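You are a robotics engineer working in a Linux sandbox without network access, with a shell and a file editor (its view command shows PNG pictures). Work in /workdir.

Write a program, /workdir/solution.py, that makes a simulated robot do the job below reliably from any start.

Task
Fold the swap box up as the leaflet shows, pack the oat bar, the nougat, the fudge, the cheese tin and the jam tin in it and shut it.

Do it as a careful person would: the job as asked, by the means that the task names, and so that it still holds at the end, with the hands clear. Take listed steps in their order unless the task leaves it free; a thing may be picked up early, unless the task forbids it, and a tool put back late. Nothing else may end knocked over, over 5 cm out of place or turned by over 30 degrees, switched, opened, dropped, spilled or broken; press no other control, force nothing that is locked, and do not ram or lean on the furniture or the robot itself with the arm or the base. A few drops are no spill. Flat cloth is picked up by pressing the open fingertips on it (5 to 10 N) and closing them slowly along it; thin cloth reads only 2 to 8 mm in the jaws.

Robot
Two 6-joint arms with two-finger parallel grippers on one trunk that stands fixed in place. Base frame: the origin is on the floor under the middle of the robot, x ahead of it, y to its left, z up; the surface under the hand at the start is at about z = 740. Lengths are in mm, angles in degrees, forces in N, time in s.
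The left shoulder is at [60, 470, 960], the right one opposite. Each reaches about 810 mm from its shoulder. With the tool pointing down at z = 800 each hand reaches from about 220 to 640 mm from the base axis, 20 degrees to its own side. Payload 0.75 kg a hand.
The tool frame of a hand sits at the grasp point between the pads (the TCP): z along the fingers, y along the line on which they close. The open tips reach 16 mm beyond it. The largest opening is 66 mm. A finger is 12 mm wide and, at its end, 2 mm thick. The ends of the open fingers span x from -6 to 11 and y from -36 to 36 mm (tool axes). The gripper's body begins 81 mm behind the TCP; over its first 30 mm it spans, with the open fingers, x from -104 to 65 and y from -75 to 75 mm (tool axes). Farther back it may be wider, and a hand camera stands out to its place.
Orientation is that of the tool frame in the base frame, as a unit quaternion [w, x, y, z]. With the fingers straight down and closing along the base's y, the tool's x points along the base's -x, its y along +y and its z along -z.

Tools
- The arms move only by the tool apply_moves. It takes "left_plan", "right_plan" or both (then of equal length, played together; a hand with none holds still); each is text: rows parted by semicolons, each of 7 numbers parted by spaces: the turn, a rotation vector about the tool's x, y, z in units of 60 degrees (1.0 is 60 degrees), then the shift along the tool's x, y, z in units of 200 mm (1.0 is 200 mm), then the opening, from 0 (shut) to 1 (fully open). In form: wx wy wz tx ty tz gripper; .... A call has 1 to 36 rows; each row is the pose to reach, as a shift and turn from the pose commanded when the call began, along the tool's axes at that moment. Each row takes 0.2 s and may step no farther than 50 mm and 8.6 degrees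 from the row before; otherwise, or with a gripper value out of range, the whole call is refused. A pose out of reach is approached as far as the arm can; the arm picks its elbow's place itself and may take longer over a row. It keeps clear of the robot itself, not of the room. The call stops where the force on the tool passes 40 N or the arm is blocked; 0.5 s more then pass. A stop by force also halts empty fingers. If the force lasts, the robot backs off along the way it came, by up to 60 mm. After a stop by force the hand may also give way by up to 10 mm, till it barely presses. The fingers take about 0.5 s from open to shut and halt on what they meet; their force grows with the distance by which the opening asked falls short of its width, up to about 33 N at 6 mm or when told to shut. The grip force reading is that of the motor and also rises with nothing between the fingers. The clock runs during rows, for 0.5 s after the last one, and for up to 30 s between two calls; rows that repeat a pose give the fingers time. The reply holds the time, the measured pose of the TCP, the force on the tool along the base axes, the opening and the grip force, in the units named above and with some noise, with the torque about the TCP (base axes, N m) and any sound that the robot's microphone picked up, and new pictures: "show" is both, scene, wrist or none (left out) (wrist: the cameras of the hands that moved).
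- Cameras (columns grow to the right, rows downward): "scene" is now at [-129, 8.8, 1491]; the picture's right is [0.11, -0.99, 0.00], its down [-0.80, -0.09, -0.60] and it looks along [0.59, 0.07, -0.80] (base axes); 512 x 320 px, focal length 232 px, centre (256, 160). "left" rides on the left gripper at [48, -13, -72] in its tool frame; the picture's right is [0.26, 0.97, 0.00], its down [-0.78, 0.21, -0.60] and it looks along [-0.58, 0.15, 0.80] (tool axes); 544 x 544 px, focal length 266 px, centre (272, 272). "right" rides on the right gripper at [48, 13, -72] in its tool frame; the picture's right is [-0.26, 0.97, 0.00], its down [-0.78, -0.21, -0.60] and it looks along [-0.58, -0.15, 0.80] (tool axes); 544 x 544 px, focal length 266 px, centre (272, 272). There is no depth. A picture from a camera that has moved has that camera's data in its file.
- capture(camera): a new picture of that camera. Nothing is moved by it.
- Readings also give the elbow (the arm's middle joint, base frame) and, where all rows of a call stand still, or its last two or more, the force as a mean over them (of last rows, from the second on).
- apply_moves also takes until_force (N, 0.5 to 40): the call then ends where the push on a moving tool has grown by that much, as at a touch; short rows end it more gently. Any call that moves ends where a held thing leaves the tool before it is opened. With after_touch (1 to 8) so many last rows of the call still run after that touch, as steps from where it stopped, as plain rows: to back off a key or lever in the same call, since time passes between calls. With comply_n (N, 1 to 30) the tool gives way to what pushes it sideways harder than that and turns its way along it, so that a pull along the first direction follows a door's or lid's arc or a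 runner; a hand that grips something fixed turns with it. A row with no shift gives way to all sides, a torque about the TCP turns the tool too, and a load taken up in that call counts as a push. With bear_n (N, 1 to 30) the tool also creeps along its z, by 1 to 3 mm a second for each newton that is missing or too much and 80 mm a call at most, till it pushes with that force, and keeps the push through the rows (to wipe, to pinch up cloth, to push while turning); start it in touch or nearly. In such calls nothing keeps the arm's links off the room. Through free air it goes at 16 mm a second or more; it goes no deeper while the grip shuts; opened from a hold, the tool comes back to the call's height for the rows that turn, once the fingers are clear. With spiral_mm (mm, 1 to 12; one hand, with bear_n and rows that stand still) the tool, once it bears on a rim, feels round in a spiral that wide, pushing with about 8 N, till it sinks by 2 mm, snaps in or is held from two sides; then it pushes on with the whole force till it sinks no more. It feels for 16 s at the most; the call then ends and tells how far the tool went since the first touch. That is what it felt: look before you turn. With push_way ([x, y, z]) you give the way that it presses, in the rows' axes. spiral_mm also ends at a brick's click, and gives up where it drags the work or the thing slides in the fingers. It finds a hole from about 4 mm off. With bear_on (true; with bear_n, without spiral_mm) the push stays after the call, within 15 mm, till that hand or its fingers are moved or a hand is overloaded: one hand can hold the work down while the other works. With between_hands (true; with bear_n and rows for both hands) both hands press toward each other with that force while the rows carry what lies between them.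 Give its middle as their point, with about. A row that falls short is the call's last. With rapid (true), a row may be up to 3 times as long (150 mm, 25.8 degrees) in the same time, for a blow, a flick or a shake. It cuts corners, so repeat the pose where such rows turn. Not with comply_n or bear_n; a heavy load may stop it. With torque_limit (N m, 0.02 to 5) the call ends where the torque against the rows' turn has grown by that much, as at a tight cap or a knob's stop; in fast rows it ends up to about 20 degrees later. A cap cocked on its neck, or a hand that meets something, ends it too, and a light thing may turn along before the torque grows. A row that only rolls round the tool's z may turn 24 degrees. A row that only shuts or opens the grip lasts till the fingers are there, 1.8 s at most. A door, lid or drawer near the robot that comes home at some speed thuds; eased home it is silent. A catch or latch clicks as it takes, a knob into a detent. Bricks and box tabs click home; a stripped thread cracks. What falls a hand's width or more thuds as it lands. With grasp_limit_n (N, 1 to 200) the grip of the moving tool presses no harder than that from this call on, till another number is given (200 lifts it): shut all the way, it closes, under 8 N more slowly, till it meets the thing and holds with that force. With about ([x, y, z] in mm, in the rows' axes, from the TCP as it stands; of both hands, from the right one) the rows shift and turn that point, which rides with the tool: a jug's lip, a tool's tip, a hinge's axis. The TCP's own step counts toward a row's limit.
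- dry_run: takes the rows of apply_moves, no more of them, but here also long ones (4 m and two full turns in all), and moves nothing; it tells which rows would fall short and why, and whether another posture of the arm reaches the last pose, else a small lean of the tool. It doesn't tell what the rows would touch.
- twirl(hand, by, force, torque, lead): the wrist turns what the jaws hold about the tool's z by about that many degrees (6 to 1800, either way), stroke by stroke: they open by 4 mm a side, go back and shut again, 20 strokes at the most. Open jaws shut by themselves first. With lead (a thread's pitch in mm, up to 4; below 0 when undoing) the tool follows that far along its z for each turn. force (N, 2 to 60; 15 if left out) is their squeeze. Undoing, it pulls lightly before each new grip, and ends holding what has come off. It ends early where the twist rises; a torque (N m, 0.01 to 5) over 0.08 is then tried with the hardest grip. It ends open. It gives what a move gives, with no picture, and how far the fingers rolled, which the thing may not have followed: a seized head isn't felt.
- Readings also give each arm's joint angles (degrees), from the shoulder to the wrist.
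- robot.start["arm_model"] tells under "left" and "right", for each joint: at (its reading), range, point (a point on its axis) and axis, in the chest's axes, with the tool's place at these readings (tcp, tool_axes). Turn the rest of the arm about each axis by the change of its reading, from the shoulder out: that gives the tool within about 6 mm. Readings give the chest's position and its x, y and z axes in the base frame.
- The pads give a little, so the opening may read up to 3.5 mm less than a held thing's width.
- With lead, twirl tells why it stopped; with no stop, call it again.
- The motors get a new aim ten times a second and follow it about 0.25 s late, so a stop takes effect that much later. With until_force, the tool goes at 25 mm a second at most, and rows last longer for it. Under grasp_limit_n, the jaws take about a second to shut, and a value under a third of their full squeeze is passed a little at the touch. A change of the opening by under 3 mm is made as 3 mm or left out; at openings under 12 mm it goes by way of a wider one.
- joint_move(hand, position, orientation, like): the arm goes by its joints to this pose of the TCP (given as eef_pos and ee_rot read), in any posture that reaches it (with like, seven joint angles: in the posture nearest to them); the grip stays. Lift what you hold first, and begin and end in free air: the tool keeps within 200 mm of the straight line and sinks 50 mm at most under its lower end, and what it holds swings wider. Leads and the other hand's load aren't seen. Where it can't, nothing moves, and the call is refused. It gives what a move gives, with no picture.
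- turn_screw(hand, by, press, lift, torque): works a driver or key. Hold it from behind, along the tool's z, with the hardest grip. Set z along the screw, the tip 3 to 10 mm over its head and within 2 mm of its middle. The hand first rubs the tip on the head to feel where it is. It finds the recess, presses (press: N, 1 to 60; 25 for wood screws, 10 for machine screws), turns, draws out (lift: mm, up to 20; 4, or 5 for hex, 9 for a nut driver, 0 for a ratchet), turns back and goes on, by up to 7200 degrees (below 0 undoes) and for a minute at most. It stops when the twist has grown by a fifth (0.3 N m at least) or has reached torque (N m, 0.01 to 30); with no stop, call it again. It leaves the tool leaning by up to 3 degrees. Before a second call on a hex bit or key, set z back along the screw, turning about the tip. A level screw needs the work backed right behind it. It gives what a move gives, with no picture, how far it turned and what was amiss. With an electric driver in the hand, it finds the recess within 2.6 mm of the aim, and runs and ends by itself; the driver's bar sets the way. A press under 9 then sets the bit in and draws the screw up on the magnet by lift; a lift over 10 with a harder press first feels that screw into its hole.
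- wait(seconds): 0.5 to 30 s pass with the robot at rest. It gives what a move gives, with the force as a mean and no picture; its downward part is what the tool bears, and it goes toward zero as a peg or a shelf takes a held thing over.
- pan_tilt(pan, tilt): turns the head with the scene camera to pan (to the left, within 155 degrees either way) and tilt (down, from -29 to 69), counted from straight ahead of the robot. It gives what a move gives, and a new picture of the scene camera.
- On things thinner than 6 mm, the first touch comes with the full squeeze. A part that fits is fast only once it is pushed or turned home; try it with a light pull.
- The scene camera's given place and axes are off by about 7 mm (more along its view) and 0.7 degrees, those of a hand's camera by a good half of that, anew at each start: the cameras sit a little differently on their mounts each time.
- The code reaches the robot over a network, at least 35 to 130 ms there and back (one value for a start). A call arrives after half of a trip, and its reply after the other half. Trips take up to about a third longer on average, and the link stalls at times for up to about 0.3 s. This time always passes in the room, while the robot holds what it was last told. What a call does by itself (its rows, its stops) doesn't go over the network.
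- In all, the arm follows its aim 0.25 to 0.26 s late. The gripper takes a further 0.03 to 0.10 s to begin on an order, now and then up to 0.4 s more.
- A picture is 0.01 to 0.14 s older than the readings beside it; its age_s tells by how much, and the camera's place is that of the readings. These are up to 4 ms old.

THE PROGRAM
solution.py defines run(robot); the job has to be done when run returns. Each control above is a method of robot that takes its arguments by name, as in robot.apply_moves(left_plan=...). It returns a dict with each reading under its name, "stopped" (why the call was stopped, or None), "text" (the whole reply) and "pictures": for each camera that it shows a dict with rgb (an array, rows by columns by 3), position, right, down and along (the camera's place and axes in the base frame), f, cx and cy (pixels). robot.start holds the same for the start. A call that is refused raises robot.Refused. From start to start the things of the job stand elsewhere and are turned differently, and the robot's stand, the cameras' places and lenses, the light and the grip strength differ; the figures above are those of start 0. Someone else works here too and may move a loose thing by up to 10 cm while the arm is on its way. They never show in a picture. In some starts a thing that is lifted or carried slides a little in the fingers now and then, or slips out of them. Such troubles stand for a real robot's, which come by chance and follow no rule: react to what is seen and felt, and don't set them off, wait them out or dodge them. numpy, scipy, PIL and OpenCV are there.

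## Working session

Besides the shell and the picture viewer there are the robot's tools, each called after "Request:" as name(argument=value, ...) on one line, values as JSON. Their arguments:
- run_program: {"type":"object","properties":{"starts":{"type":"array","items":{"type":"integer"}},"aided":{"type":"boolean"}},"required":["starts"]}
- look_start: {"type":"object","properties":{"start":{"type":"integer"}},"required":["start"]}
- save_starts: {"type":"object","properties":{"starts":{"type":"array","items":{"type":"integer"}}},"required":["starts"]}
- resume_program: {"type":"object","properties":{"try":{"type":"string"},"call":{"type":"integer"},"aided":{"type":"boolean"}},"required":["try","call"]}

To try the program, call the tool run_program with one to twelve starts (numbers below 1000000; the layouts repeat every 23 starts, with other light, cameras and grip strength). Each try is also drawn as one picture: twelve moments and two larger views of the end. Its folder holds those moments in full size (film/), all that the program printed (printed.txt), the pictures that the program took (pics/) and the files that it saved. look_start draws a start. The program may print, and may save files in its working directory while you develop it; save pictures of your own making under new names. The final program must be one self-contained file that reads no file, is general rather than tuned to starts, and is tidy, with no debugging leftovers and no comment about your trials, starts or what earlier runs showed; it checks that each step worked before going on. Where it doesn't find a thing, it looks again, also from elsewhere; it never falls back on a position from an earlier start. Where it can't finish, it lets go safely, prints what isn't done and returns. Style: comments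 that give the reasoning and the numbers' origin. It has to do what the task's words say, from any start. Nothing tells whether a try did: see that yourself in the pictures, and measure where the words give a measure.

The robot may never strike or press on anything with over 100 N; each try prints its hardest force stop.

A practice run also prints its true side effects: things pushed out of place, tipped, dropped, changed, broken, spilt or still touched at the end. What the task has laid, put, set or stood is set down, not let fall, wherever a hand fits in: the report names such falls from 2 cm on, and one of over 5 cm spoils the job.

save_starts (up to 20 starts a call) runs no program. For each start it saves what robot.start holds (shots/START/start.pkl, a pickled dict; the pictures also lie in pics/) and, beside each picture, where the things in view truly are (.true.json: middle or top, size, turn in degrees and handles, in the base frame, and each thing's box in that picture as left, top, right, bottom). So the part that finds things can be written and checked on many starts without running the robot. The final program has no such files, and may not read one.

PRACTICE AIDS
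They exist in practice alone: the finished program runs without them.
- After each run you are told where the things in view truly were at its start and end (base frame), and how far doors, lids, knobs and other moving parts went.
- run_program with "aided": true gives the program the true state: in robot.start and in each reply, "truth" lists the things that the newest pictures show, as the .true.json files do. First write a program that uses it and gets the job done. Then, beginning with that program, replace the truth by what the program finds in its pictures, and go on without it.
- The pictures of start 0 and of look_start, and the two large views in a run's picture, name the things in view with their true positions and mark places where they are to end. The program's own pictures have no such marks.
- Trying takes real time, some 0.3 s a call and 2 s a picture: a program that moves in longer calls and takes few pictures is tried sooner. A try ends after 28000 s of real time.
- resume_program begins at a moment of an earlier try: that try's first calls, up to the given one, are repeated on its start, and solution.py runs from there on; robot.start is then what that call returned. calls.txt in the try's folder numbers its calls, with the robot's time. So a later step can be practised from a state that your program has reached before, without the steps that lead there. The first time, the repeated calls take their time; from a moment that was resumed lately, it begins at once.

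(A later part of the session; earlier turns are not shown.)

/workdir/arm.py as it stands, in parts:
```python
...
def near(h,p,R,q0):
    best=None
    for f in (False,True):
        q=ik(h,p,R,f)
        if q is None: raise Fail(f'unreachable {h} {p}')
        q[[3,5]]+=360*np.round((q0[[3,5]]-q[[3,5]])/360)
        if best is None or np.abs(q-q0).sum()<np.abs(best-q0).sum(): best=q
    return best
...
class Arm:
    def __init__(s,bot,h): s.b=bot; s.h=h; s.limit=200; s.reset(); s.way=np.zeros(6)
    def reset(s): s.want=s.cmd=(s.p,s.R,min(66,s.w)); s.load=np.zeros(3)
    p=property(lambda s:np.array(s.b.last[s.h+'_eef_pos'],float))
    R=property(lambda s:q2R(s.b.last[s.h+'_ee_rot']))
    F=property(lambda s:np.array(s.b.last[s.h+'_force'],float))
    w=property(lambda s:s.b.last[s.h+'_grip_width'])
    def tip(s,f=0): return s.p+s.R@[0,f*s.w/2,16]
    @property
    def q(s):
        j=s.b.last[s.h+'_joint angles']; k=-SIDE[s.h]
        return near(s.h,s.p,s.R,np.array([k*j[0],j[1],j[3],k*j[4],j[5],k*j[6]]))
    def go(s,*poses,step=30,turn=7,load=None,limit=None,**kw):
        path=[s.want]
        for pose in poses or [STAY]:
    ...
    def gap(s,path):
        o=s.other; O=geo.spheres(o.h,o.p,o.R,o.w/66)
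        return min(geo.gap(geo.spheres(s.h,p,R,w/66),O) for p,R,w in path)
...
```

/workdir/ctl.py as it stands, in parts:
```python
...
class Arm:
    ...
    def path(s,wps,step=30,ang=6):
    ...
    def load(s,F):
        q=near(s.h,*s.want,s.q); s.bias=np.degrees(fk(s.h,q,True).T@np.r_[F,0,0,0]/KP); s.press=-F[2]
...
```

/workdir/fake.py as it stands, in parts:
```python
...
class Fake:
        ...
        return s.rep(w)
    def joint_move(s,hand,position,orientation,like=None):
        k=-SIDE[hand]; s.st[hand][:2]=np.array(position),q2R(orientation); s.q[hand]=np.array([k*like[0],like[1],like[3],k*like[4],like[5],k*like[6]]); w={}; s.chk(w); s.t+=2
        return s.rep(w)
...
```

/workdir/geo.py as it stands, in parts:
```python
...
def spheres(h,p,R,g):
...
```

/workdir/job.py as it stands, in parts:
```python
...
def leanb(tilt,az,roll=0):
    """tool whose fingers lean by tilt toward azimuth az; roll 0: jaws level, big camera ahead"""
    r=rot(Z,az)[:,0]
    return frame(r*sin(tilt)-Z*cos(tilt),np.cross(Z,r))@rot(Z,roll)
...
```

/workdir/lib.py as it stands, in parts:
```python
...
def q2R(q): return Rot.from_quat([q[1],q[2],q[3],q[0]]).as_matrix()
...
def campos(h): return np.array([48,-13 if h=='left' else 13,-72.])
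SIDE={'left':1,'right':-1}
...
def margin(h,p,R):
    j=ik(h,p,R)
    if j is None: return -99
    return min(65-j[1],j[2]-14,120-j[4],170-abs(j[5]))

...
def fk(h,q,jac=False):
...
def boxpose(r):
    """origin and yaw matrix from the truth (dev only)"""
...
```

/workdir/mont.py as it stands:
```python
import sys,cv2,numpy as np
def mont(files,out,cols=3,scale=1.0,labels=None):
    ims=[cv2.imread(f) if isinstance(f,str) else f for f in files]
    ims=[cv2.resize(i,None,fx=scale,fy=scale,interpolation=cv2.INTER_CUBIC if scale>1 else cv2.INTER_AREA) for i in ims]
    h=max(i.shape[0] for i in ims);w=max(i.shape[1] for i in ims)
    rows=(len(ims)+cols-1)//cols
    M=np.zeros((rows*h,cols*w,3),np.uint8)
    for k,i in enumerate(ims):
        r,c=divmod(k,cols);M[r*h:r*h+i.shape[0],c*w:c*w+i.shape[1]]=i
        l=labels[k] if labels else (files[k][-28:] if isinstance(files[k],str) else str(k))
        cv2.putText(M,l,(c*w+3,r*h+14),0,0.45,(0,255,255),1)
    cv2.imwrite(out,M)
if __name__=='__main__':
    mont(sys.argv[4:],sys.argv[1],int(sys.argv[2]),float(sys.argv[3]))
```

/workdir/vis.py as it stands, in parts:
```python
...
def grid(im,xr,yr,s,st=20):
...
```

View /tmp/m.png

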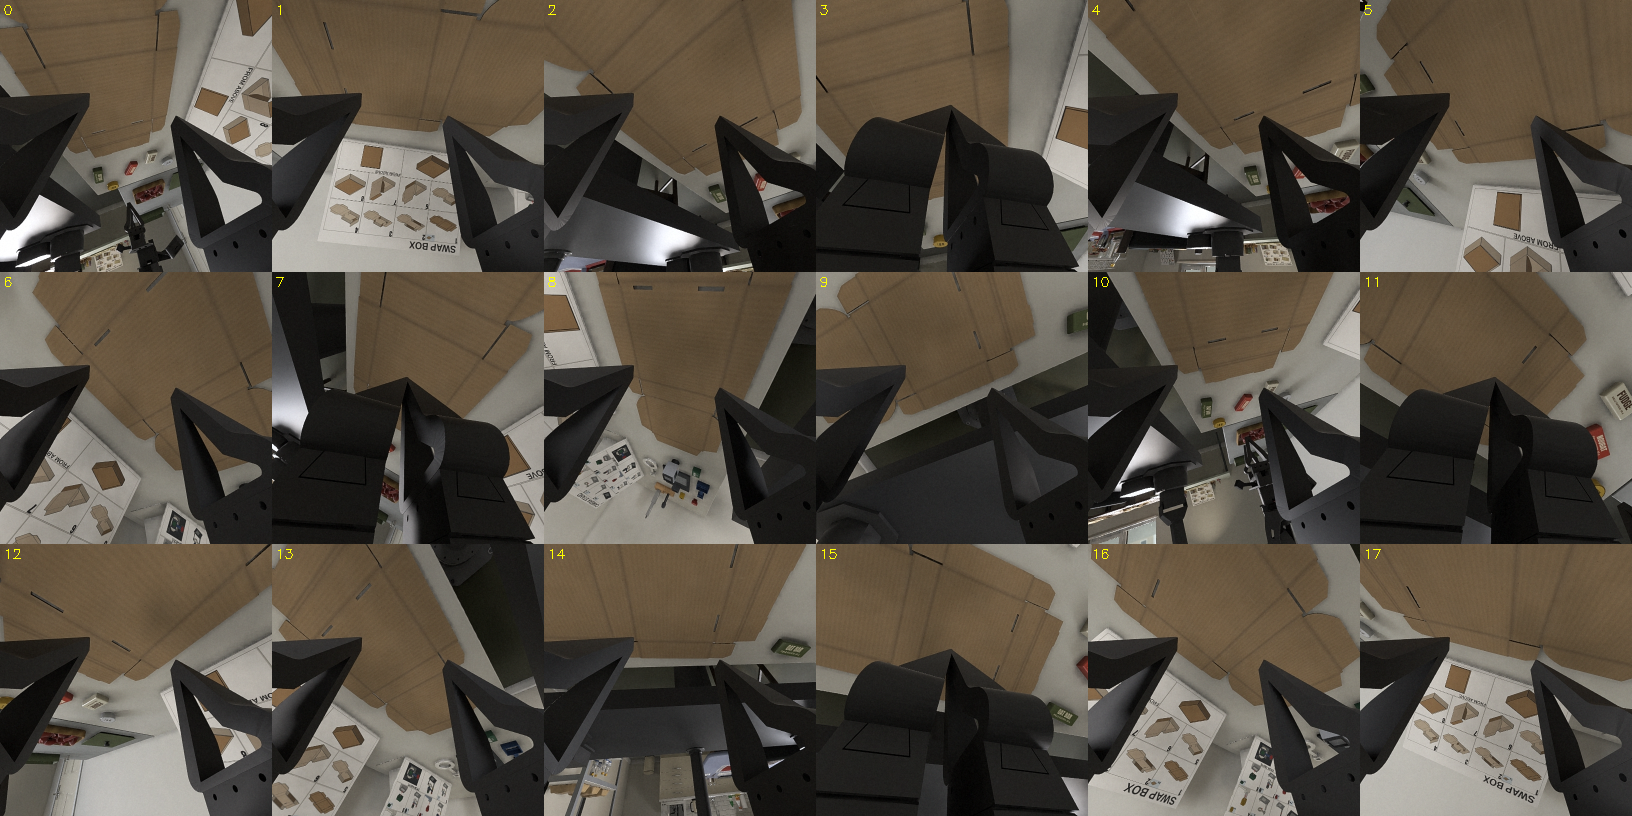

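```bash
cd /workdir; cat > eye.py <<'EOF'
import numpy as np, cv2
from scipy.spatial.transform import Rotation as Rot
Z=np.array([0,0,1.]); TABLE=740.
def turned(v):
    """rotation matrix of a rotation vector in degrees"""
    return cv2.Rodrigues(np.radians(np.array(v,float)))[0]
def mirrored(P,su=-1,sv=1): return [(su*u,sv*v) for u,v in P]
def both(P): return P+mirrored(P)[::-1]
SIDE_=[(101.5,-88.5),(150.5,-88.5),(150.5,88.5),(101.5,88.5)]
EAR=[(103,88.5),(103,144),(139,144),(148,135),(148,88.5)]
WING=[(97,143),(113,150),(126,163),(134,178),(137,195),(137,301),(128,311),(97,311)]
PANELS={'base':(None,None,None,both([(101.5,-91.5),(101.5,91.5)])),
 'Rs':('base',(101.5,0),(1,0),SIDE_),'Ls':('base',(-101.5,0),(-1,0),mirrored(SIDE_)),
 'Rbe':('Rs',(125,88.5),(0,1),EAR),'Lbe':('Ls',(-125,88.5),(0,1),mirrored(EAR)),
 'Rfe':('Rs',(125,-88.5),(0,-1),mirrored(EAR,1,-1)),'Lfe':('Ls',(-125,-88.5),(0,-1),mirrored(EAR,-1,-1)),
 'fw':('base',(0,-91.5),(0,-1),both([(101.5,-91.5),(101.5,-140.5)])),
 'wt':('fw',(0,-140.5),(0,-1),both([(98,-140.5),(98,-147.4)])),
 'iw':('wt',(0,-147.4),(0,-1),both([(98,-147.4),(98,-193)])),
 'bw':('base',(0,91.5),(0,1),both([(101.5,91.5),(101.5,140.7)])),
 'lid':('bw',(0,140.7),(0,1),both([(97,140.7),(97,313)])),
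 'flap':('lid',(0,313),(0,1),both([(93,313),(93,340),(83,355)])),
 'Rw':('lid',(97,230),(1,0),WING),'Lw':('lid',(-97,230),(-1,0),mirrored(WING))}
NAMES=list(PANELS); HINGES=NAMES[1:]
def outline_samples(pitch=7):
    """rows: panel, u, v, outward normal (2), kind (0 cut edge, else the index of the hinge)"""
    rows=[]
    for i,(name,(parent,h,n,P)) in enumerate(PANELS.items()):
        P=np.array(P,float); c=P.mean(0)
        for a,b in zip(P,np.roll(P,-1,0)):
            d=b-a; L=np.hypot(*d); out=np.array([d[1],-d[0]])/L; out*=np.sign(out@(a-c))
            if any(k[0]==name and abs((a-k[1])@k[2])+abs((b-k[1])@k[2])<.1 for k in PANELS.values()): continue
            hinge=parent and abs((a-h)@n)+abs((b-h)@n)<.1; m=max(1,int(L/pitch))
            rows+=[(i,*(a+d*(k+.5)/m),*out,i if hinge else 0) for k in range(m)]
    return np.array(rows)
S=outline_samples(); OWN=S[:,0].astype(int); CREASE=S[:,5]>0
def halfplanes(P):
    P=np.array(P,float); d=np.roll(P,-1,0)-P; n=np.c_[d[:,1],-d[:,0]]/np.hypot(*d.T)[:,None]
    n*=np.sign(((P-P.mean(0))*n).sum(1))[:,None]; return n,(n*P).sum(1)
BOUNDS=[halfplanes(p[3]) for p in PANELS.values()]
def frames(x):
    """x: place (2), yaw, hinge angles. Rotation and origin of each panel's mid-plane"""
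    R=[turned(Z*x[2])]; t=[np.array([x[0],x[1],TABLE+1.5])]
    for a,(parent,h,n,_) in zip(x[3:],list(PANELS.values())[1:]):
        k=NAMES.index(parent); Q=turned([n[1]*a,-n[0]*a,0]); h=np.array([*h,0])
        R.append(R[k]@Q); t.append(R[k]@(h-Q@h)+t[k])
    return np.array(R),np.array(t)
def hits(F,eye,P,grow=0):
    """for rays from the eye through P: the distance to each panel in units of the way to P (inf: missed)"""
    out=[]
    for R,t,(n,d) in zip(*F,BOUNDS):
        e=(eye-t)@R; r=(P-eye)@R; s=-e[2]/(r[:,2]+1e-9); uv=e[:2]+r[:,:2]*s[:,None]
        out.append(np.where((s>0)&((uv@n.T-d).max(1)<grow),s,np.inf))
    return np.array(out)
class View:
    def __init__(s,pic,pivot=None):
        s.rgb=pic['rgb']; s.f=pic['f']; s.c=np.array([pic['cx'],pic['cy']])-.5
        s.p0=np.array(pic['position'],float); s.R0=np.c_[pic['right'],pic['down'],pic['along']]; s.pivot=s.p0 if pivot is None else pivot
        s.x=np.zeros(6); s.sigma=np.array([4,4,4,3,3,3.])
        im=np.log(cv2.GaussianBlur(s.rgb.astype(np.float32),(0,0),.7)+4)
        s.lum=im.mean(2); s.hue=np.dstack([im[...,0]-im[...,1],im[...,1]-im[...,2]])
    def pose(s,x=None):
        x=s.x if x is None else x; Q=turned(x[3:]); return s.pivot+Q@(s.p0-s.pivot)+x[:3],Q@s.R0
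    def project(s,P,x=None):
        p,R=s.pose(x); d=(P-p)@R; return s.c+s.f*d[...,:2]/np.maximum(d[...,2:],1)
    def ray(s,uv):
        p,R=s.pose(); uv=(np.array(uv,float)-s.c)/s.f; return np.concatenate([uv,np.ones_like(uv[...,:1])],-1)@R.T
    def onto(s,uv,z=TABLE):
        p=s.pose()[0]; d=s.ray(uv); return p+d*(z-p[2])/d[...,2:]
    def at(s,im,uv,fill=0):
        uv=uv.astype(np.float32); return cv2.remap(im,uv[...,0],uv[...,1],cv2.INTER_LINEAR,borderValue=fill)
    def colours(s,F):
        h,w=s.lum.shape; uv=np.stack(np.meshgrid(np.arange(4,w,8),np.arange(4,h,8)),-1).reshape(-1,2)
        on=np.isfinite(hits(F,s.pose()[0],s.pose()[0]+s.ray(uv))).any(0)
        hue=s.hue[uv[:,1],uv[:,0]]; lum=s.lum[uv[:,1],uv[:,0]]
        tan=on&(hue[:,0]>.12)&(hue[:,1]>.18)&(hue.sum(1)>.45)
        if tan.sum()<5: return False
        card=np.median(hue[tan],0); level=np.median(lum[tan])
        rel=s.hue-card; along=rel@np.array([.6,.8],np.float32); across=rel@np.array([.8,-.6],np.float32)
        s.card=(np.clip(1+along/.45,0,1)*np.clip(2-np.abs(across)/.12,0,1)*np.clip(3-along/.2,0,1)).astype(np.float32)
        dark=((s.card<.55)&(s.lum<level-.25)).astype(np.uint8)
        dark=cv2.morphologyEx(dark,cv2.MORPH_OPEN,np.ones((5,5)))
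        s.free=1-cv2.dilate(dark,np.ones((5,5))).astype(np.float32); s.tan=card; s.level=level
        return True
    def edges(s,F,pick=None):
        """the outline points that this camera can see: index, point in the panel, pixel, outward normal, kind, mm a pixel"""
        i=np.arange(len(S)) if pick is None else np.flatnonzero(pick); R,t=F[0][OWN[i]],F[1][OWN[i]]; eye,Rc=s.pose()
        out=R[:,:,0]*S[i,3:4]+R[:,:,1]*S[i,4:5]; up=R[:,:,2]; P=t+R[:,:,0]*S[i,1:2]+R[:,:,1]*S[i,2:3]; sight=P-eye
        face=-np.sign((sight*up).sum(1)); far=np.sign((sight*out).sum(1))
        q=np.c_[S[i,1:3],1.5*face*np.where(CREASE[i],1,far)]; P=P+up*q[:,2:]
        uv=s.project(P); tangent=s.project(P+np.cross(up,out))-uv; n=tangent[:,::-1]*[1,-1]; n/=np.hypot(*n.T)[:,None]+1e-9
        n*=np.sign((n*(s.project(P+out)-uv)).sum(1))[:,None]; depth=(P-eye)@Rc[:,2]
        H=hits(F,eye,P,1); H[OWN[i],np.arange(len(i))]=np.inf
        ok=(depth>20)&(H.min(0)>1-5/np.linalg.norm(sight,axis=1))&(s.at(s.free,uv[None])[0]>=0)&(uv>0).all(1)&(uv<s.c*2).all(1)&(np.hypot(*tangent.T)*depth/s.f>.25)
        backed=np.isfinite(hits(F,eye,eye+s.ray(uv+n*3))).any(0)
        kind=np.where(backed,np.where(CREASE[i],2,1),0)
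        return [a[ok] for a in (i,q,uv,n,kind,depth/s.f)]
    def response(s,uv,n,kind,scale,reach):
        """edge strength (0..1) at each pixel along the normals"""
        k=np.arange(-reach-2,reach+3); t=n[:,::-1]*[1,-1]
        def profile(im,wide=1): return np.mean([s.at(im,uv[:,None]+n[:,None]*k[:,None]+t[:,None]*d*wide) for d in (-1.5,0,1.5)],0)
        card,lum,free=profile(s.card),profile(s.lum),profile(s.free)
        step=lambda a:(a[:,:-4]+a[:,1:-3]-a[:,3:-1]-a[:,4:])/2
        rim=np.clip(step(card)/.8,0,1)
        shade=np.tanh(np.abs(step(lum))/.2)*np.minimum(card[:,:-4],card[:,4:])
        return np.where(kind[:,None]==0,rim,shade*.6)*(np.minimum(free[:,:-4],free[:,4:])>.9)
def fit(views,x0,sigma,reaches=(30,30,20,12,8,5,3,3),x=None):
    x=np.array(x0 if x is None else x,float); free=np.flatnonzero(sigma>0); m=len(free); N=m+6*len(views)
    for reach in reaches:
        F=frames(x); moved=[frames(x+.01*np.eye(len(x))[k]) for k in free]
        prior=1/np.concatenate([sigma[free]]+[v.sigma for v in views])**2
        off=np.concatenate([(x-x0)[free]]+[v.x for v in views]); rows=[]
        for j,v in enumerate(views):
            i,q,uv,n,kind,scale=v.edges(F); v.used=0
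            if len(i)<3: continue
            r=v.response(uv,n,kind,scale,reach); k=np.arange(-reach,reach+1)
            if reach>8: r[kind>0]=0
            r[kind==2]=0
            best=(r*np.exp(-.5*(k/reach)**2))[:,1:-1].argmax(1)+1; a,b,c=[r[np.arange(len(i)),best+d] for d in (-1,0,1)]
            e=k[best]+np.clip((c-a)/(2*np.maximum(2*b-a-c,1e-3)),-1,1); ok=b>.2
            place=lambda F:np.einsum('nij,nj->ni',F[0][OWN[i]],q)+F[1][OWN[i]]
            J=np.zeros((len(i),N)); P=place(F)
            for c_,G in enumerate(moved): J[:,c_]=((v.project(place(G))-uv)*n).sum(1)*100
            for c_ in range(6): J[:,m+6*j+c_]=((v.project(P,v.x+.01*np.eye(6)[c_])-uv)*n).sum(1)*100
            noise=np.hypot(.6,np.where(kind==0,.6,1.5)/scale)*2
            rows.append(np.c_[J,e,b/noise**2,noise][ok]); v.found=(uv+n*e[:,None],ok,kind,i,e)
        if not rows: break
        rows=np.concatenate(rows); J=rows[:,:N]; e,w,noise=rows[:,N:].T; d=np.zeros(N)
        for tol in (reach,reach/2,reach/3,reach/4):
            k=w/(1+((e-J@d)/np.maximum(tol,noise/2))**2)**2; A=J.T*k@J+np.diag(prior); d=np.linalg.solve(A,J.T*k@e-prior*off)
        x[free]+=d[:m]
        for j,v in enumerate(views): v.x=v.x+d[m+6*j:][:6]
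    return x,np.linalg.inv(A)
def draw(v,x,scale=1):
    im=cv2.resize(v.rgb[:,:,::-1].copy(),None,fx=scale,fy=scale,interpolation=cv2.INTER_CUBIC)
    i,q,uv,n,kind,_=v.edges(frames(x))
    for p,k in zip((uv+.5)*scale-.5,kind): cv2.circle(im,tuple(np.round(p*4).astype(int).tolist()),4,[(0,0,255),(255,0,0),(0,255,0)][k],-1,cv2.LINE_AA,2)
    return im
EOF
cat > /tmp/a.py <<'EOF'
import sys,time; sys.path.insert(0,'/workdir')
from lib import *
import eye
from mont import mont
out={}
for st in range(4):
    D=pickle.load(open(f'runs/069_start{st}/cal.pkl','rb'))
    T={}
    for d in D:
        for t in d[2]['truth']: T[t['name']]=t
    O,B=boxpose({'truth':list(T.values())}); x=np.zeros(17); x[:3]=O[0],O[1],np.degrees(np.arctan2(B[1,0],B[0,0])); ims=[]; out[st]=[]
    t0=time.time()
    for h,pic,r,way in D:
        v=eye.View(pic,np.array(r[h+'_eef_pos'])); v.sigma=np.array([10,10,10,5,5,5.]); v.colours(eye.frames(x))
        _,C=eye.fit([v],x,np.zeros(17)); ims.append(eye.draw(v,x)); e=v.found[4][v.found[1]]
        out[st].append((h,r,way,v.x,C,len(e),np.median(np.abs(e)),v))
        if st==2: print(h,v.x,np.sqrt(np.diag(C)),len(e),round(np.median(np.abs(e)),2),v.tan.round(2).tolist())
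    print(time.time()-t0)
    if st==2: mont(ims[:6],'/tmp/m.png',3,1)
    out[st]=(x,out[st])
pickle.dump(out,open('/tmp/cal.pkl','wb'))
EOF
python3 /tmp/a.py
```

```text
3.6956753730773926
3.8563098907470703
left [-2.6 -6.   6.9 -0.1 -1.8 -3.9] [3.3 1.3 1.2 0.3 0.6 0.2] 167 0.49 [0.1899999976158142, 0.30000001192092896]
left [-0.5 -4.5  5.1 -0.4 -1.3 -3.8] [3.1 2.1 1.4 0.3 0.6 0.4] 100 0.28 [0.1899999976158142, 0.30000001192092896]
left [-2.4 -7.8  5.  -0.8 -1.1 -3.9] [2.9 1.6 0.8 0.4 0.6 0.3] 140 0.43 [0.1899999976158142, 0.30000001192092896]
left [ 0.7 -3.1  2.9 -1.4  0.1 -4. ] [4.3 6.7 2.5 0.9 1.2 0.6] 64 0.32 [0.1899999976158142, 0.30000001192092896]
left [-3.3 -1.1  0.9 -2.6 -1.4 -3.1] [3.4 2.8 2.5 0.9 0.7 0.7] 98 0.56 [0.1899999976158142, 0.30000001192092896]
left [ 6.9  3.  -0.7 -2.6 -2.2 -4.1] [3.  2.7 2.5 0.8 0.5 0.4] 117 0.5 [0.1899999976158142, 0.30000001192092896]
left [-3.3 -1.7  3.4 -0.8 -1.8 -3.6] [2.5 2.  0.6 0.3 0.6 0.2] 142 0.34 [0.1899999976158142, 0.30000001192092896]
left [ 2.7 -2.9  0.2 -3.  -1.2 -3.1] [4.9 1.8 1.9 0.5 1.1 0.4] 105 0.22 [0.1899999976158142, 0.30000001192092896]
left [-9.7 -4.9  3.8  0.7 -0.3 -4. ] [2.4 2.7 2.3 0.3 0.6 0.2] 149 0.21 [0.1899999976158142, 0.30000001192092896]
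left [-10.3  -8.4   3.    0.7  -0.7  -3.9] [2.2 2.7 1.4 0.4 0.5 0.2] 148 0.57 [0.1899999976158142, 0.30000001192092896]
left [-3.7  1.2  6.  -1.5 -2.  -3.9] [3.8 4.6 3.3 0.7 0.8 0.5] 119 0.56 [0.1899999976158142, 0.30000001192092896]
left [-5.2 -1.   3.1 -1.7  1.  -3.7] [4.  4.6 1.  0.9 0.9 0.2] 97 0.75 [0.1899999976158142, 0.30000001192092896]
left [-2.5  0.4  6.5 -0.9 -1.9 -3.7] [4.4 5.3 3.7 1.3 1.2 1.1] 86 0.45 [0.1899999976158142, 0.30000001192092896]
left [-6.5 -1.3  3.6 -1.  -1.7 -3.9] [2.6 2.7 2.6 0.3 0.7 0.3] 158 0.34 [0.1899999976158142, 0.30000001192092896]
left [-2.2 -0.1  6.4 -1.7 -1.  -3.6] [6.7 8.5 5.5 1.2 1.1 0.9] 89 0.36 [0.1899999976158142, 0.30000001192092896]
left [-3.6 -2.   6.9 -0.   0.6 -4.3] [3.3 6.3 2.5 0.6 0.7 0.4] 103 0.43 [0.1899999976158142, 0.30000001192092896]
left [-2.9 -2.8  4.3 -0.4 -1.6 -3.8] [2.7 1.8 1.1 0.2 0.6 0.2] 153 0.34 [0.1899999976158142, 0.30000001192092896]
left [-1.4 -0.1  2.8  0.3 -3.6 -3.1] [5.1 4.8 5.2 1.  1.  1.1] 107 0.33 [0.1899999976158142, 0.30000001192092896]
left [-0.1 -3.7  2.1 -0.8 -1.6 -4.1] [7.1 8.7 3.8 1.3 1.7 1.7] 61 0.2 [0.1899999976158142, 0.30000001192092896]
left [-2.3 -3.6  5.  -0.9 -1.2 -4. ] [5.7 3.7 2.1 0.7 1.3 0.3] 80 0.15 [0.1899999976158142, 0.30000001192092896]
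left [-1.7  6.2  1.1  0.2 -4.3 -1.6] [5.  5.8 2.4 0.8 0.7 1.1] 110 0.27 [0.1899999976158142, 0.30000001192092896]
left [-5.2 -6.3  2.5 -0.3 -0.2 -4. ] [2.9 2.1 0.7 0.3 0.6 0.2] 144 0.44 [0.1899999976158142, 0.30000001192092896]
right [-0.4 10.4 -3.5 -1.6 -2.8 -1.7] [3.4 1.7 2.9 0.2 0.9 0.2] 176 0.37 [0.2199999988079071, 0.33000001311302185]
right [ 0.3 10.1 -2.6 -1.3 -2.9 -1.4] [3.  1.4 2.4 0.2 0.9 0.2] 167 0.34 [0.2199999988079071, 0.33000001311302185]
right [ 2.9  7.  -3.   2.3 -3.2  2.2] [4.6 5.2 6.1 0.6 1.1 0.8] 127 0.26 [0.2199999988079071, 0.33000001311302185]
right [-2.9 -0.6  3.   2.6 -2.3  1.5] [4.5 5.4 3.6 0.6 1.3 0.8] 73 0.24 [0.2199999988079071, 0.3400000035762787]
right [-0.3  3.1 -7.3 -1.1 -2.4 -0.7] [2.4 3.4 0.6 0.6 0.7 0.5] 93 0.49 [0.2199999988079071, 0.33000001311302185]
right [-1.3  6.3 -4.5  0.1 -4.  -1.9] [4.  5.3 3.2 0.6 0.9 0.6] 156 0.33 [0.2199999988079071, 0.33000001311302185]
right [-1.2  4.9 -0.1  0.9 -2.   0.4] [5.1 6.1 5.4 2.  2.2 1.4] 66 0.37 [0.2199999988079071, 0.33000001311302185]
right [-1.9 10.1 -2.8 -0.8 -3.5 -2. ] [3.5 1.6 1.7 0.3 0.8 0.2] 141 0.31 [0.2199999988079071, 0.33000001311302185]
right [-2.5  6.6 -4.3 -1.2 -1.7 -1.3] [4.  3.1 2.4 0.4 0.7 0.3] 140 0.43 [0.2199999988079071, 0.33000001311302185]
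right [-2.   7.5 -4.1 -1.1 -2.5 -1.4] [2.5 2.8 1.5 0.2 0.6 0.3] 135 0.3 [0.2199999988079071, 0.33000001311302185]
right [ 2.2 10.  -2.4 -1.  -2.3 -0.6] [3.7 1.9 2.7 0.4 1.  0.3] 144 0.7 [0.2199999988079071, 0.33000001311302185]
right [ 2.8  4.  -4.6  0.1 -3.7 -0.8] [2.8 6.6 2.8 1.1 1.2 1.1] 72 0.41 [0.2199999988079071, 0.33000001311302185]
right [ 4.6 11.8 -4.1 -2.1 -2.5 -2.1] [2.3 1.8 2.4 0.4 0.8 0.3] 110 0.56 [0.2199999988079071, 0.3400000035762787]
right [ 0.4  4.6 -3.9  0.6 -2.6  0.3] [3.3 6.4 1.4 1.  0.8 0.9] 120 0.27 [0.2199999988079071, 0.33000001311302185]
right [-7.7  4.4 -2.1 -1.1 -2.4 -0.5] [4.8 5.6 5.  0.6 0.9 0.8] 110 0.26 [0.2199999988079071, 0.33000001311302185]
right [-0.9  9.5 -3.2 -0.7 -2.2 -1.1] [3.6 1.5 1.5 0.5 0.8 0.2] 102 0.23 [0.2199999988079071, 0.33000001311302185]
right [-3.9 11.  -2.9 -0.4 -1.5  0.2] [0.5 1.2 0.9 0.1 0.2 0.2] 193 0.38 [0.2199999988079071, 0.33000001311302185]
right [ 3.8  8.  -1.4 -0.4 -2.5 -0.9] [2.1 2.9 1.6 0.4 0.7 0.4] 93 0.3 [0.2199999988079071, 0.33000001311302185]
right [-4.4 15.6 -2.1 -0.2 -2.3  0.2] [1.6 1.8 3.  0.2 0.8 0.4] 132 0.25 [0.2199999988079071, 0.3400000035762787]
right [-1.3  9.5 -2.3  0.7 -3.9  0. ] [4.1 4.6 5.  0.6 1.1 0.6] 134 0.22 [0.2199999988079071, 0.3400000035762787]
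right [ 1.   7.7 -9.  -0.6 -0.3 -0.5] [5.  6.6 4.7 1.5 2.  0.9] 92 0.28 [0.2199999988079071, 0.33000001311302185]
right [ 3.3  8.5 -4.3 -1.8 -1.4 -1.1] [3.9 2.6 1.9 0.5 0.9 0.3] 151 0.57 [0.2199999988079071, 0.33000001311302185]
3.834712028503418
3.6182162761688232
```

View /tmp/m.png

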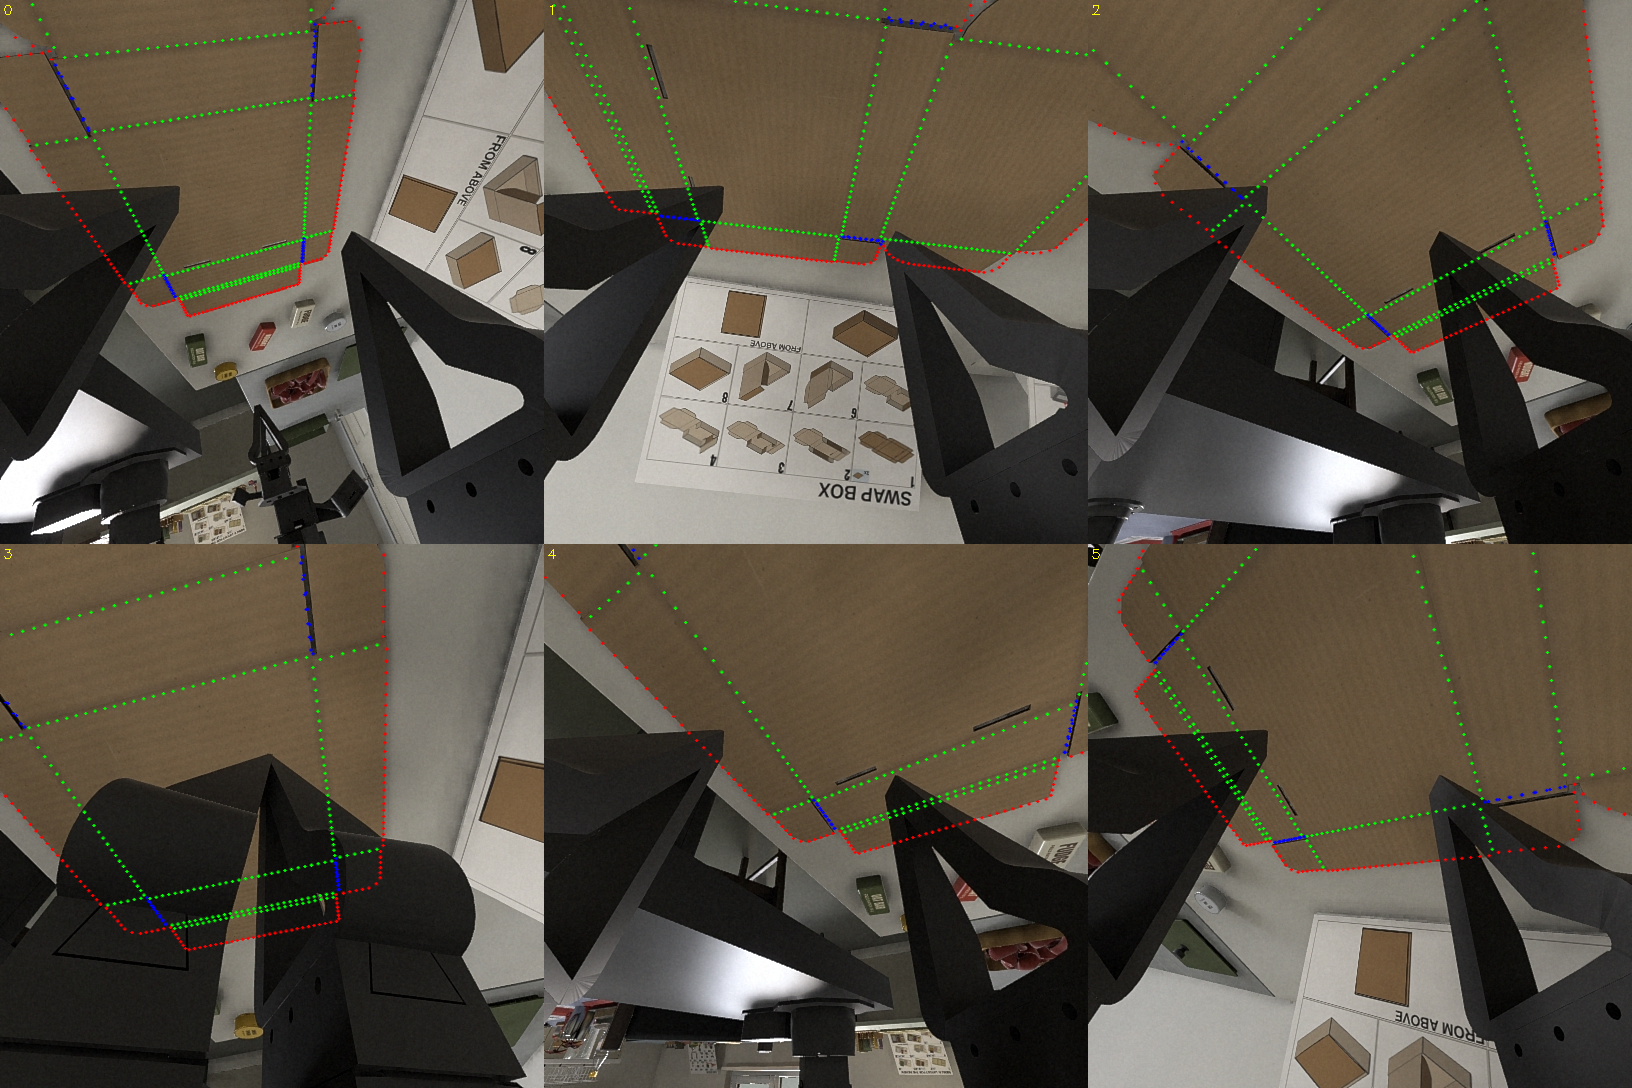

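```bash
cd /workdir; cat > /tmp/b.py <<'EOF'
import sys,time; sys.path.insert(0,'/workdir')
from lib import *
import eye,vis
C=pickle.load(open('/tmp/cal.pkl','rb')); s=2.6
U,V=np.meshgrid(np.arange(0,160,1/s),np.arange(-205,365,1/s),indexing='ij'); acc=0; W=0
for st,(x,L) in C.items():
    F=eye.frames(x)
    for h,r,way,vx,cov,n,res,v in L:
        if n<125 or res>.5: continue
        for sg in (1,-1):
            P=np.stack([U*sg,V,U*0+1.5],-1)@F[0][0].T+F[1][0]; uv=v.project(P); e=v.pose()[0]
            d=np.linalg.norm(P-e,axis=2); w=v.at(v.free,uv)*((e[2]-743)/d)**8/d**2*1e4
            acc=acc+w[...,None]*v.at(v.rgb.astype(np.float32),uv)/np.exp(v.level)*110; W=W+w
im=np.clip(acc/(W[...,None]+1e-9),0,255).astype(np.uint8)[:,:,::-1].copy()
for k,p in eye.PANELS.items():
    for u,v in p[3]: cv2.circle(im,(int((v+205)*s),int(u*s)),2,(0,0,255),-1)
cv2.imwrite('/tmp/m.png',vis.grid(im,(-205,365),(0,160),s))
EOF
python3 /tmp/b.py
```

```text
(no output)
```

View /tmp/m.png

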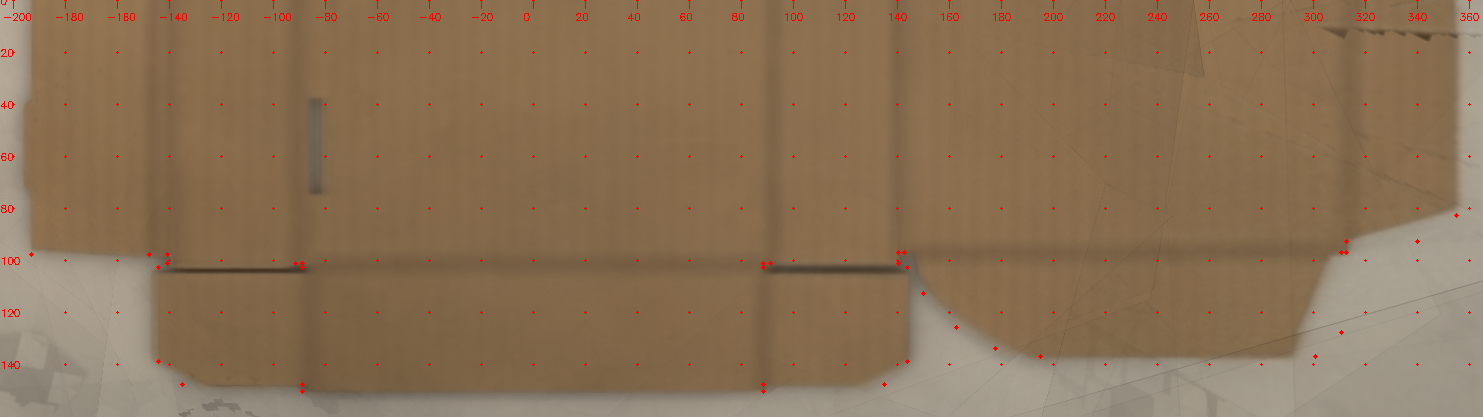

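```bash
cd /workdir; python3 - <<'EOF'
s=open('eye.py').read()
s=s.replace("EAR=[(103,88.5),(103,144),(139,144),(148,135),(148,88.5)]","EAR=[(104.5,88.5),(104.5,143.5),(138.5,143.5),(148.5,125),(148.5,88.5)]\nFEAR=[(104.5,-88.5),(104.5,-147),(138.5,-147),(148.5,-125),(148.5,-88.5)]")
s=s.replace("WING=[(97,143),(113,150),(126,163),(134,178),(137,195),(137,301),(128,311),(97,311)]","WING=[(97,147),(107,149.5),(117,157),(126,168),(133,182),(137,195),(137,292),(97,307)]")
s=s.replace("mirrored(EAR,1,-1)","FEAR").replace("mirrored(EAR,-1,-1)","mirrored(FEAR)")
s=s.replace("both([(101.5,-91.5),(101.5,-140.5)])","both([(103,-91.5),(103,-140.5)])").replace("both([(98,-140.5),(98,-147.4)])","both([(99,-140.5),(99,-147.4)])").replace("both([(98,-147.4),(98,-193)])","both([(98,-147.4),(96,-193),(73,-193.01)])")
s=s.replace("both([(98,-147.4),(96,-193),(73,-193.01)])","both([(98,-147.4),(96,-193)])").replace("both([(93,313),(93,340),(83,355)])","both([(92,313),(80,355)])")
s=s.replace("    return np.array(rows)\nS=","    rows=np.array(rows)\n    rows[(rows[:,2]==-193)&(np.abs(np.abs(rows[:,1])-55.5)<17.5),2]=-196\n    return rows\nS=")
open('eye.py','w').write(s)
EOF
sed -i 's/if st==2: print/if 0: print/' /tmp/a.py; python3 /tmp/a.py; cat > /tmp/c.py <<'EOF'
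import sys,time; sys.path.insert(0,'/workdir')
from arm import *
C=pickle.load(open('/tmp/cal.pkl','rb'))
np.set_printoptions(precision=2)
def skew(v): return np.array([[0,-v[2],v[1]],[v[2],0,-v[0]],[-v[1],v[0],0]])
G=[]
for st,(x,L) in C.items():
    for h in SIDE:
        g=[]
        for hh,r,way,vx,cov,n,res,v in L:
            if hh!=h: continue
            j=r[h+'_joint angles']; k=-SIDE[h]; p=np.array(r[h+'_eef_pos']); R=q2R(r[h+'_ee_rot'])
            q=near(h,p,R,np.array([k*j[0],j[1],j[3],k*j[4],j[5],k*j[6]]))
            J=fk(h,q,True); J[:3]*=1000*np.pi/180
            M=np.zeros((6,6)); M[:3,:3]=R; M[3:,3:]=R; M[:3,3:]=skew(v.p0-p)@R*np.pi/180
            P0=np.diag(1/v.sigma**2); I=np.linalg.inv(cov); y=np.linalg.solve(I-P0+1e-7*np.eye(6),I@vx)
            W=np.linalg.inv(np.linalg.inv(I-P0+1e-7*np.eye(6))+np.diag([.3,.3,.3,.05,.05,.05])**2)
            Lw=np.linalg.cholesky((W+W.T)/2+1e-9*np.eye(6)).T
            tau=J[2]/17.45; E=fk(h,q)
            wp=p-R[:,2]*200
            g.append(dict(q=q,J=J,M=M,y=y,L=Lw,way=way,tau=tau,R=R,cov=cov,vx=vx))
        G.append((st,h,g))
def run(name,feat,prior,show=False):
    tot=[];o=[]
    for st,h,g in G:
        A=np.concatenate([d['L']@feat(d) for d in g]); b=np.concatenate([d['L']@d['y'] for d in g]); w=np.ones(len(b))
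        for it in range(5):
            c=np.linalg.solve(A.T*w@A+np.diag(1/np.array(prior)**2),A.T*w@b); e=(b-A@c).reshape(-1,6); w=np.repeat(1/(1+(e**2).mean(1)/2),6)
        tot.append(np.median((e**2).mean(1))**.5)
        if show: print(st,h,c)
        o.append(c)
    print(name,np.array(tot)); return o
mount=[3,3,4,.4,.4,.4]
run('const',lambda d:np.c_[np.eye(6),d['M']],[10]*3+[4]*3+mount)
run('joint',lambda d:np.c_[d['J'],d['M']],[3]*6+mount,True)
run('joint+base',lambda d:np.c_[d['J'],d['M'],np.eye(6)[:,:3]],[3]*6+mount+[8]*3,True)
run('joint+way',lambda d:np.c_[d['J'],d['M'],d['J']*d['way']],[3]*6+mount+[1]*6)
run('joint+tau',lambda d:np.c_[d['J'],d['M'],d['J']*d['tau']],[3]*6+mount+[5]*6)
run('joint+base+way',lambda d:np.c_[d['J'],d['M'],np.eye(6)[:,:3],d['J']*d['way']],[3]*6+mount+[8]*3+[1]*6)
run('joint+base+tau',lambda d:np.c_[d['J'],d['M'],np.eye(6)[:,:3],d['J']*d['tau']],[3]*6+mount+[8]*3+[5]*6)
pickle.dump(G,open('/tmp/G.pkl','wb'))
EOF
python3 /tmp/c.py
```

```text
3.426588296890259
3.452507257461548
3.292600154876709
3.283426523208618
const [0.98 1.11 2.57 3.26 1.44 1.99 3.16 2.32]
0 left [ 0.08  0.08  0.05 -0.47 -0.5   2.45 -3.3   1.32 -2.32 -0.04  0.02  0.04]
0 right [-0.58  0.06 -0.22  1.55  0.29  0.1   3.18  2.17  1.69  0.09  0.39 -0.01]
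1 left [-1.02  0.1   0.13  2.58 -0.89 -2.44  2.59 -2.7  -4.35  0.11 -0.23 -0.01]
1 right [-0.41  0.74 -1.38 -0.63  2.91 -0.75  1.55 -0.36 -0.1   0.01  0.19 -0.01]
2 left [-0.58 -0.14  0.31 -0.04 -1.31  3.33  0.06  3.76 -4.28  0.33 -0.61  0.01]
2 right [ 1.3   0.36 -0.47 -3.25 -0.74  3.09 -2.59  4.11  3.24  0.25  0.13 -0.01]
3 left [-0.98  0.32 -0.44  3.3   0.47  1.71 -0.16  0.48 -0.46 -0.12 -0.21  0.04]
3 right [-0.89  0.31 -0.67  0.78  2.56  0.53 -6.31 -0.51  5.81 -0.04  0.03 -0.02]
joint [0.85 0.61 0.67 1.19 1.29 0.82 0.75 1.01]
0 left [ 0.3   0.49 -0.6  -0.33 -0.47  2.61 -3.18  0.63 -0.82 -0.11  0.04  0.05 -5.04  1.12  1.36]
0 right [-0.79  0.03 -0.25  1.5   0.31 -0.07  3.33  2.06  1.75  0.08  0.35 -0.02 -2.28  1.48 -0.48]
1 left [-0.59  0.23  0.08  2.63 -0.89 -2.08  2.7  -2.68 -4.42  0.07 -0.25 -0.01 -3.59 -2.95  0.79]
1 right [ 0.28  0.19 -0.2  -0.43  2.71 -0.11  2.93  0.1  -0.7   0.06  0.01  0.01 10.19  1.27  0.97]
2 left [-0.03  0.47 -0.66  0.01 -1.27  3.88  0.18  3.47 -3.6   0.29 -0.63  0.02 -7.75  1.22  0.44]
2 right [ 0.8   0.12 -0.18 -3.3  -0.56  2.68 -2.    3.08  1.6   0.11  0.04 -0.01 -3.48  6.23 -1.81]
3 left [-1.1   0.29 -0.29  3.27  0.59  1.58 -0.7   0.25 -1.63 -0.16 -0.13  0.03  2.41 -1.2  -0.64]
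3 right [-0.4   0.06 -0.28  0.89  2.66  0.89 -5.01 -0.78  5.14 -0.09 -0.16  0.01  7.23 -0.18 -0.77]
joint+base [0.56 0.51 0.54 0.37 0.61 0.53 0.53 0.59]
joint+way [0.81 0.56 0.64 1.11 1.07 0.84 0.63 0.79]
joint+tau [0.64 0.6  0.64 1.16 0.83 0.76 0.56 0.85]
joint+base+way [0.52 0.53 0.52 0.35 0.56 0.54 0.51 0.55]
joint+base+tau [0.55 0.5  0.49 0.39 0.61 0.52 0.48 0.52]
```

```bash
cd /workdir
cat > /tmp/pick.py <<'EOF'
import sys; sys.path.insert(0,'/workdir')
from job import *
import eye
C=pickle.load(open('/tmp/cal.pkl','rb')); rng=np.random.default_rng(1)
def skew(v): return np.array([[0,-v[2],v[1]],[v[2],0,-v[0]],[-v[1],v[0],0]])
def Amat(h,p,R):
    J=fk(h,ik(h,p,R),True); J[:3]*=1000*np.pi/180
    M=np.zeros((6,6)); M[:3,:3]=R; M[3:,3:]=R; M[:3,3:]=skew(R@campos(h))@R*np.pi/180
    return np.c_[J,np.eye(6)[:,:3],M]
BOX=[np.r_[b,np.zeros(14)] for b in [(400,65,5),(340,30,-10),(450,100,25)]]
for h in SIDE:
    rec=[d for d in C[0][1] if d[0]==h][0]; v=rec[7]; r=rec[1]; Rt=q2R(r[h+'_ee_rot']).T@v.R0
    mask=np.mean([d[7].free for d in C[0][1] if d[0]==h and d[1][h+'_grip_width']>60],0)>.3; v.x=np.zeros(6); v.free=mask.astype(np.float32)
    cand=[]
    while len(cand)<350:
        par=np.round([rng.uniform(28,54),rng.uniform(-12,26),rng.uniform(12,26),rng.uniform(0,8),rng.uniform(-18,18),rng.uniform(-18,18)])*[10,10,10,5,10,10]
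        p=par[:3]+[0,0,740]; R=leanb(*par[3:]); q=ik(h,p,R)
        if margin(h,p,R)<8 or abs(q[5])>150: continue
        P,rr=geo.spheres(h,p,R,1)
        if (np.hypot(np.maximum(P[:,0]-175,0),np.maximum(P[:,2]-833,0))-rr).min()<50 or (P[:,0]+rr).max()>560: continue
        o='right' if h=='left' else 'left'
        if geo.gap((P,rr),geo.spheres(o,np.array({'left':[370,330,930],'right':[370,-220,900]}[o],float),DOWN,1))<60: continue
        v.p0=p+R@campos(h); v.R0=R@Rt; v.pivot=p; A=Amat(h,p,R); I=[]
        for x in BOX:
            F=eye.frames(x); i,qq,uv,n,kind,sc=v.edges(F); ok=(kind==0)&(v.at(v.free,uv[None])[0]>.9) if len(i) else np.zeros(0,bool)
            P=np.einsum('nij,nj->ni',F[0][eye.OWN[i]],qq)+F[1][eye.OWN[i]]
            J=np.array([((v.project(P,.01*e)-uv)*n).sum(1)*100 for e in np.eye(6)]).T[ok]/(np.hypot(.6,.6/sc[ok])*2)[:,None]
            cov=np.linalg.inv(J.T@J+1e-6*np.eye(6))+np.diag([.7,.7,.7,.15,.15,.15])**2; I.append(A.T@np.linalg.inv(cov)@A)
        cand.append((par,np.array(I),q))
    T=[]
    while len(T)<150:
        p=np.array([rng.uniform(260,540),rng.uniform(-20,280) if h=='left' else rng.uniform(-380,150),rng.uniform(750,850)]); R=leanb(rng.uniform(0,45),rng.uniform(-180,180),rng.uniform(-180,180))
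        if margin(h,p,R)>0: T.append(np.c_[Amat(h,p,R)[:3,:9],np.zeros((3,6))])
    T=np.concatenate(T); T=T.T@T/150
    P0=np.diag(1/np.array([1,.5,.7,2.5,2.5,2.5,6,6,2,3,3,4,.4,.4,.4])**2)
    cost=lambda S:np.mean([np.trace(np.linalg.solve(P0+sum(cand[k][1][b] for k in S),T)) for b in range(3)])**.5
    S=[]
    for n in range(8):
        S.append(min((k for k in range(len(cand)) if k not in S),key=lambda k:cost(S+[k]))); print(h,n+1,round(cost(S),2),end='; ')
    for it in range(2):
        for m in range(8): S[m]=min((k for k in range(len(cand)) if k not in S[:m]+S[m+1:]),key=lambda k:cost(S[:m]+[k]+S[m+1:]))
    S.sort(key=lambda k:cand[k][2][5]); print('\n',cost(S),[tuple(int(a) for a in cand[k][0]) for k in S],[int(cand[k][2][5]) for k in S])
EOF
python3 /tmp/pick.py
```

```text
left 1 5.61; left 2 3.13; left 3 1.82; left 4 1.46; left 5 1.22; left 6 1.11; left 7 1.0; left 8 0.92; 
 0.8744329121355323 [(430, 70, 210, 35, -130, 140), (280, 40, 140, 25, 60, 80), (320, 250, 160, 35, 150, -170), (340, 220, 160, 40, -70, -80), (490, -20, 140, 40, -50, 90), (390, 190, 150, 35, 80, -110), (300, 140, 160, 35, 170, -20), (310, 30, 170, 35, -30, -150)] [-122, -53, 3, 13, 93, 113, 127, 146]
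right 1 5.68; right 2 3.34; right 3 2.1; right 4 1.61; right 5 1.36; right 6 1.23; right 7 1.13; right 8 1.05; 
 1.0196669209296574 [(390, -110, 170, 30, -60, 100), (280, 120, 140, 40, 10, 140), (520, -90, 220, 25, 60, -80), (310, 160, 160, 40, 90, -60), (420, -110, 210, 40, 0, -110), (300, -100, 140, 35, 170, 110), (370, -110, 130, 35, 90, 130), (380, -100, 120, 35, 180, -80)] [-139, -138, -107, -98, -28, -21, 43, 140]
```

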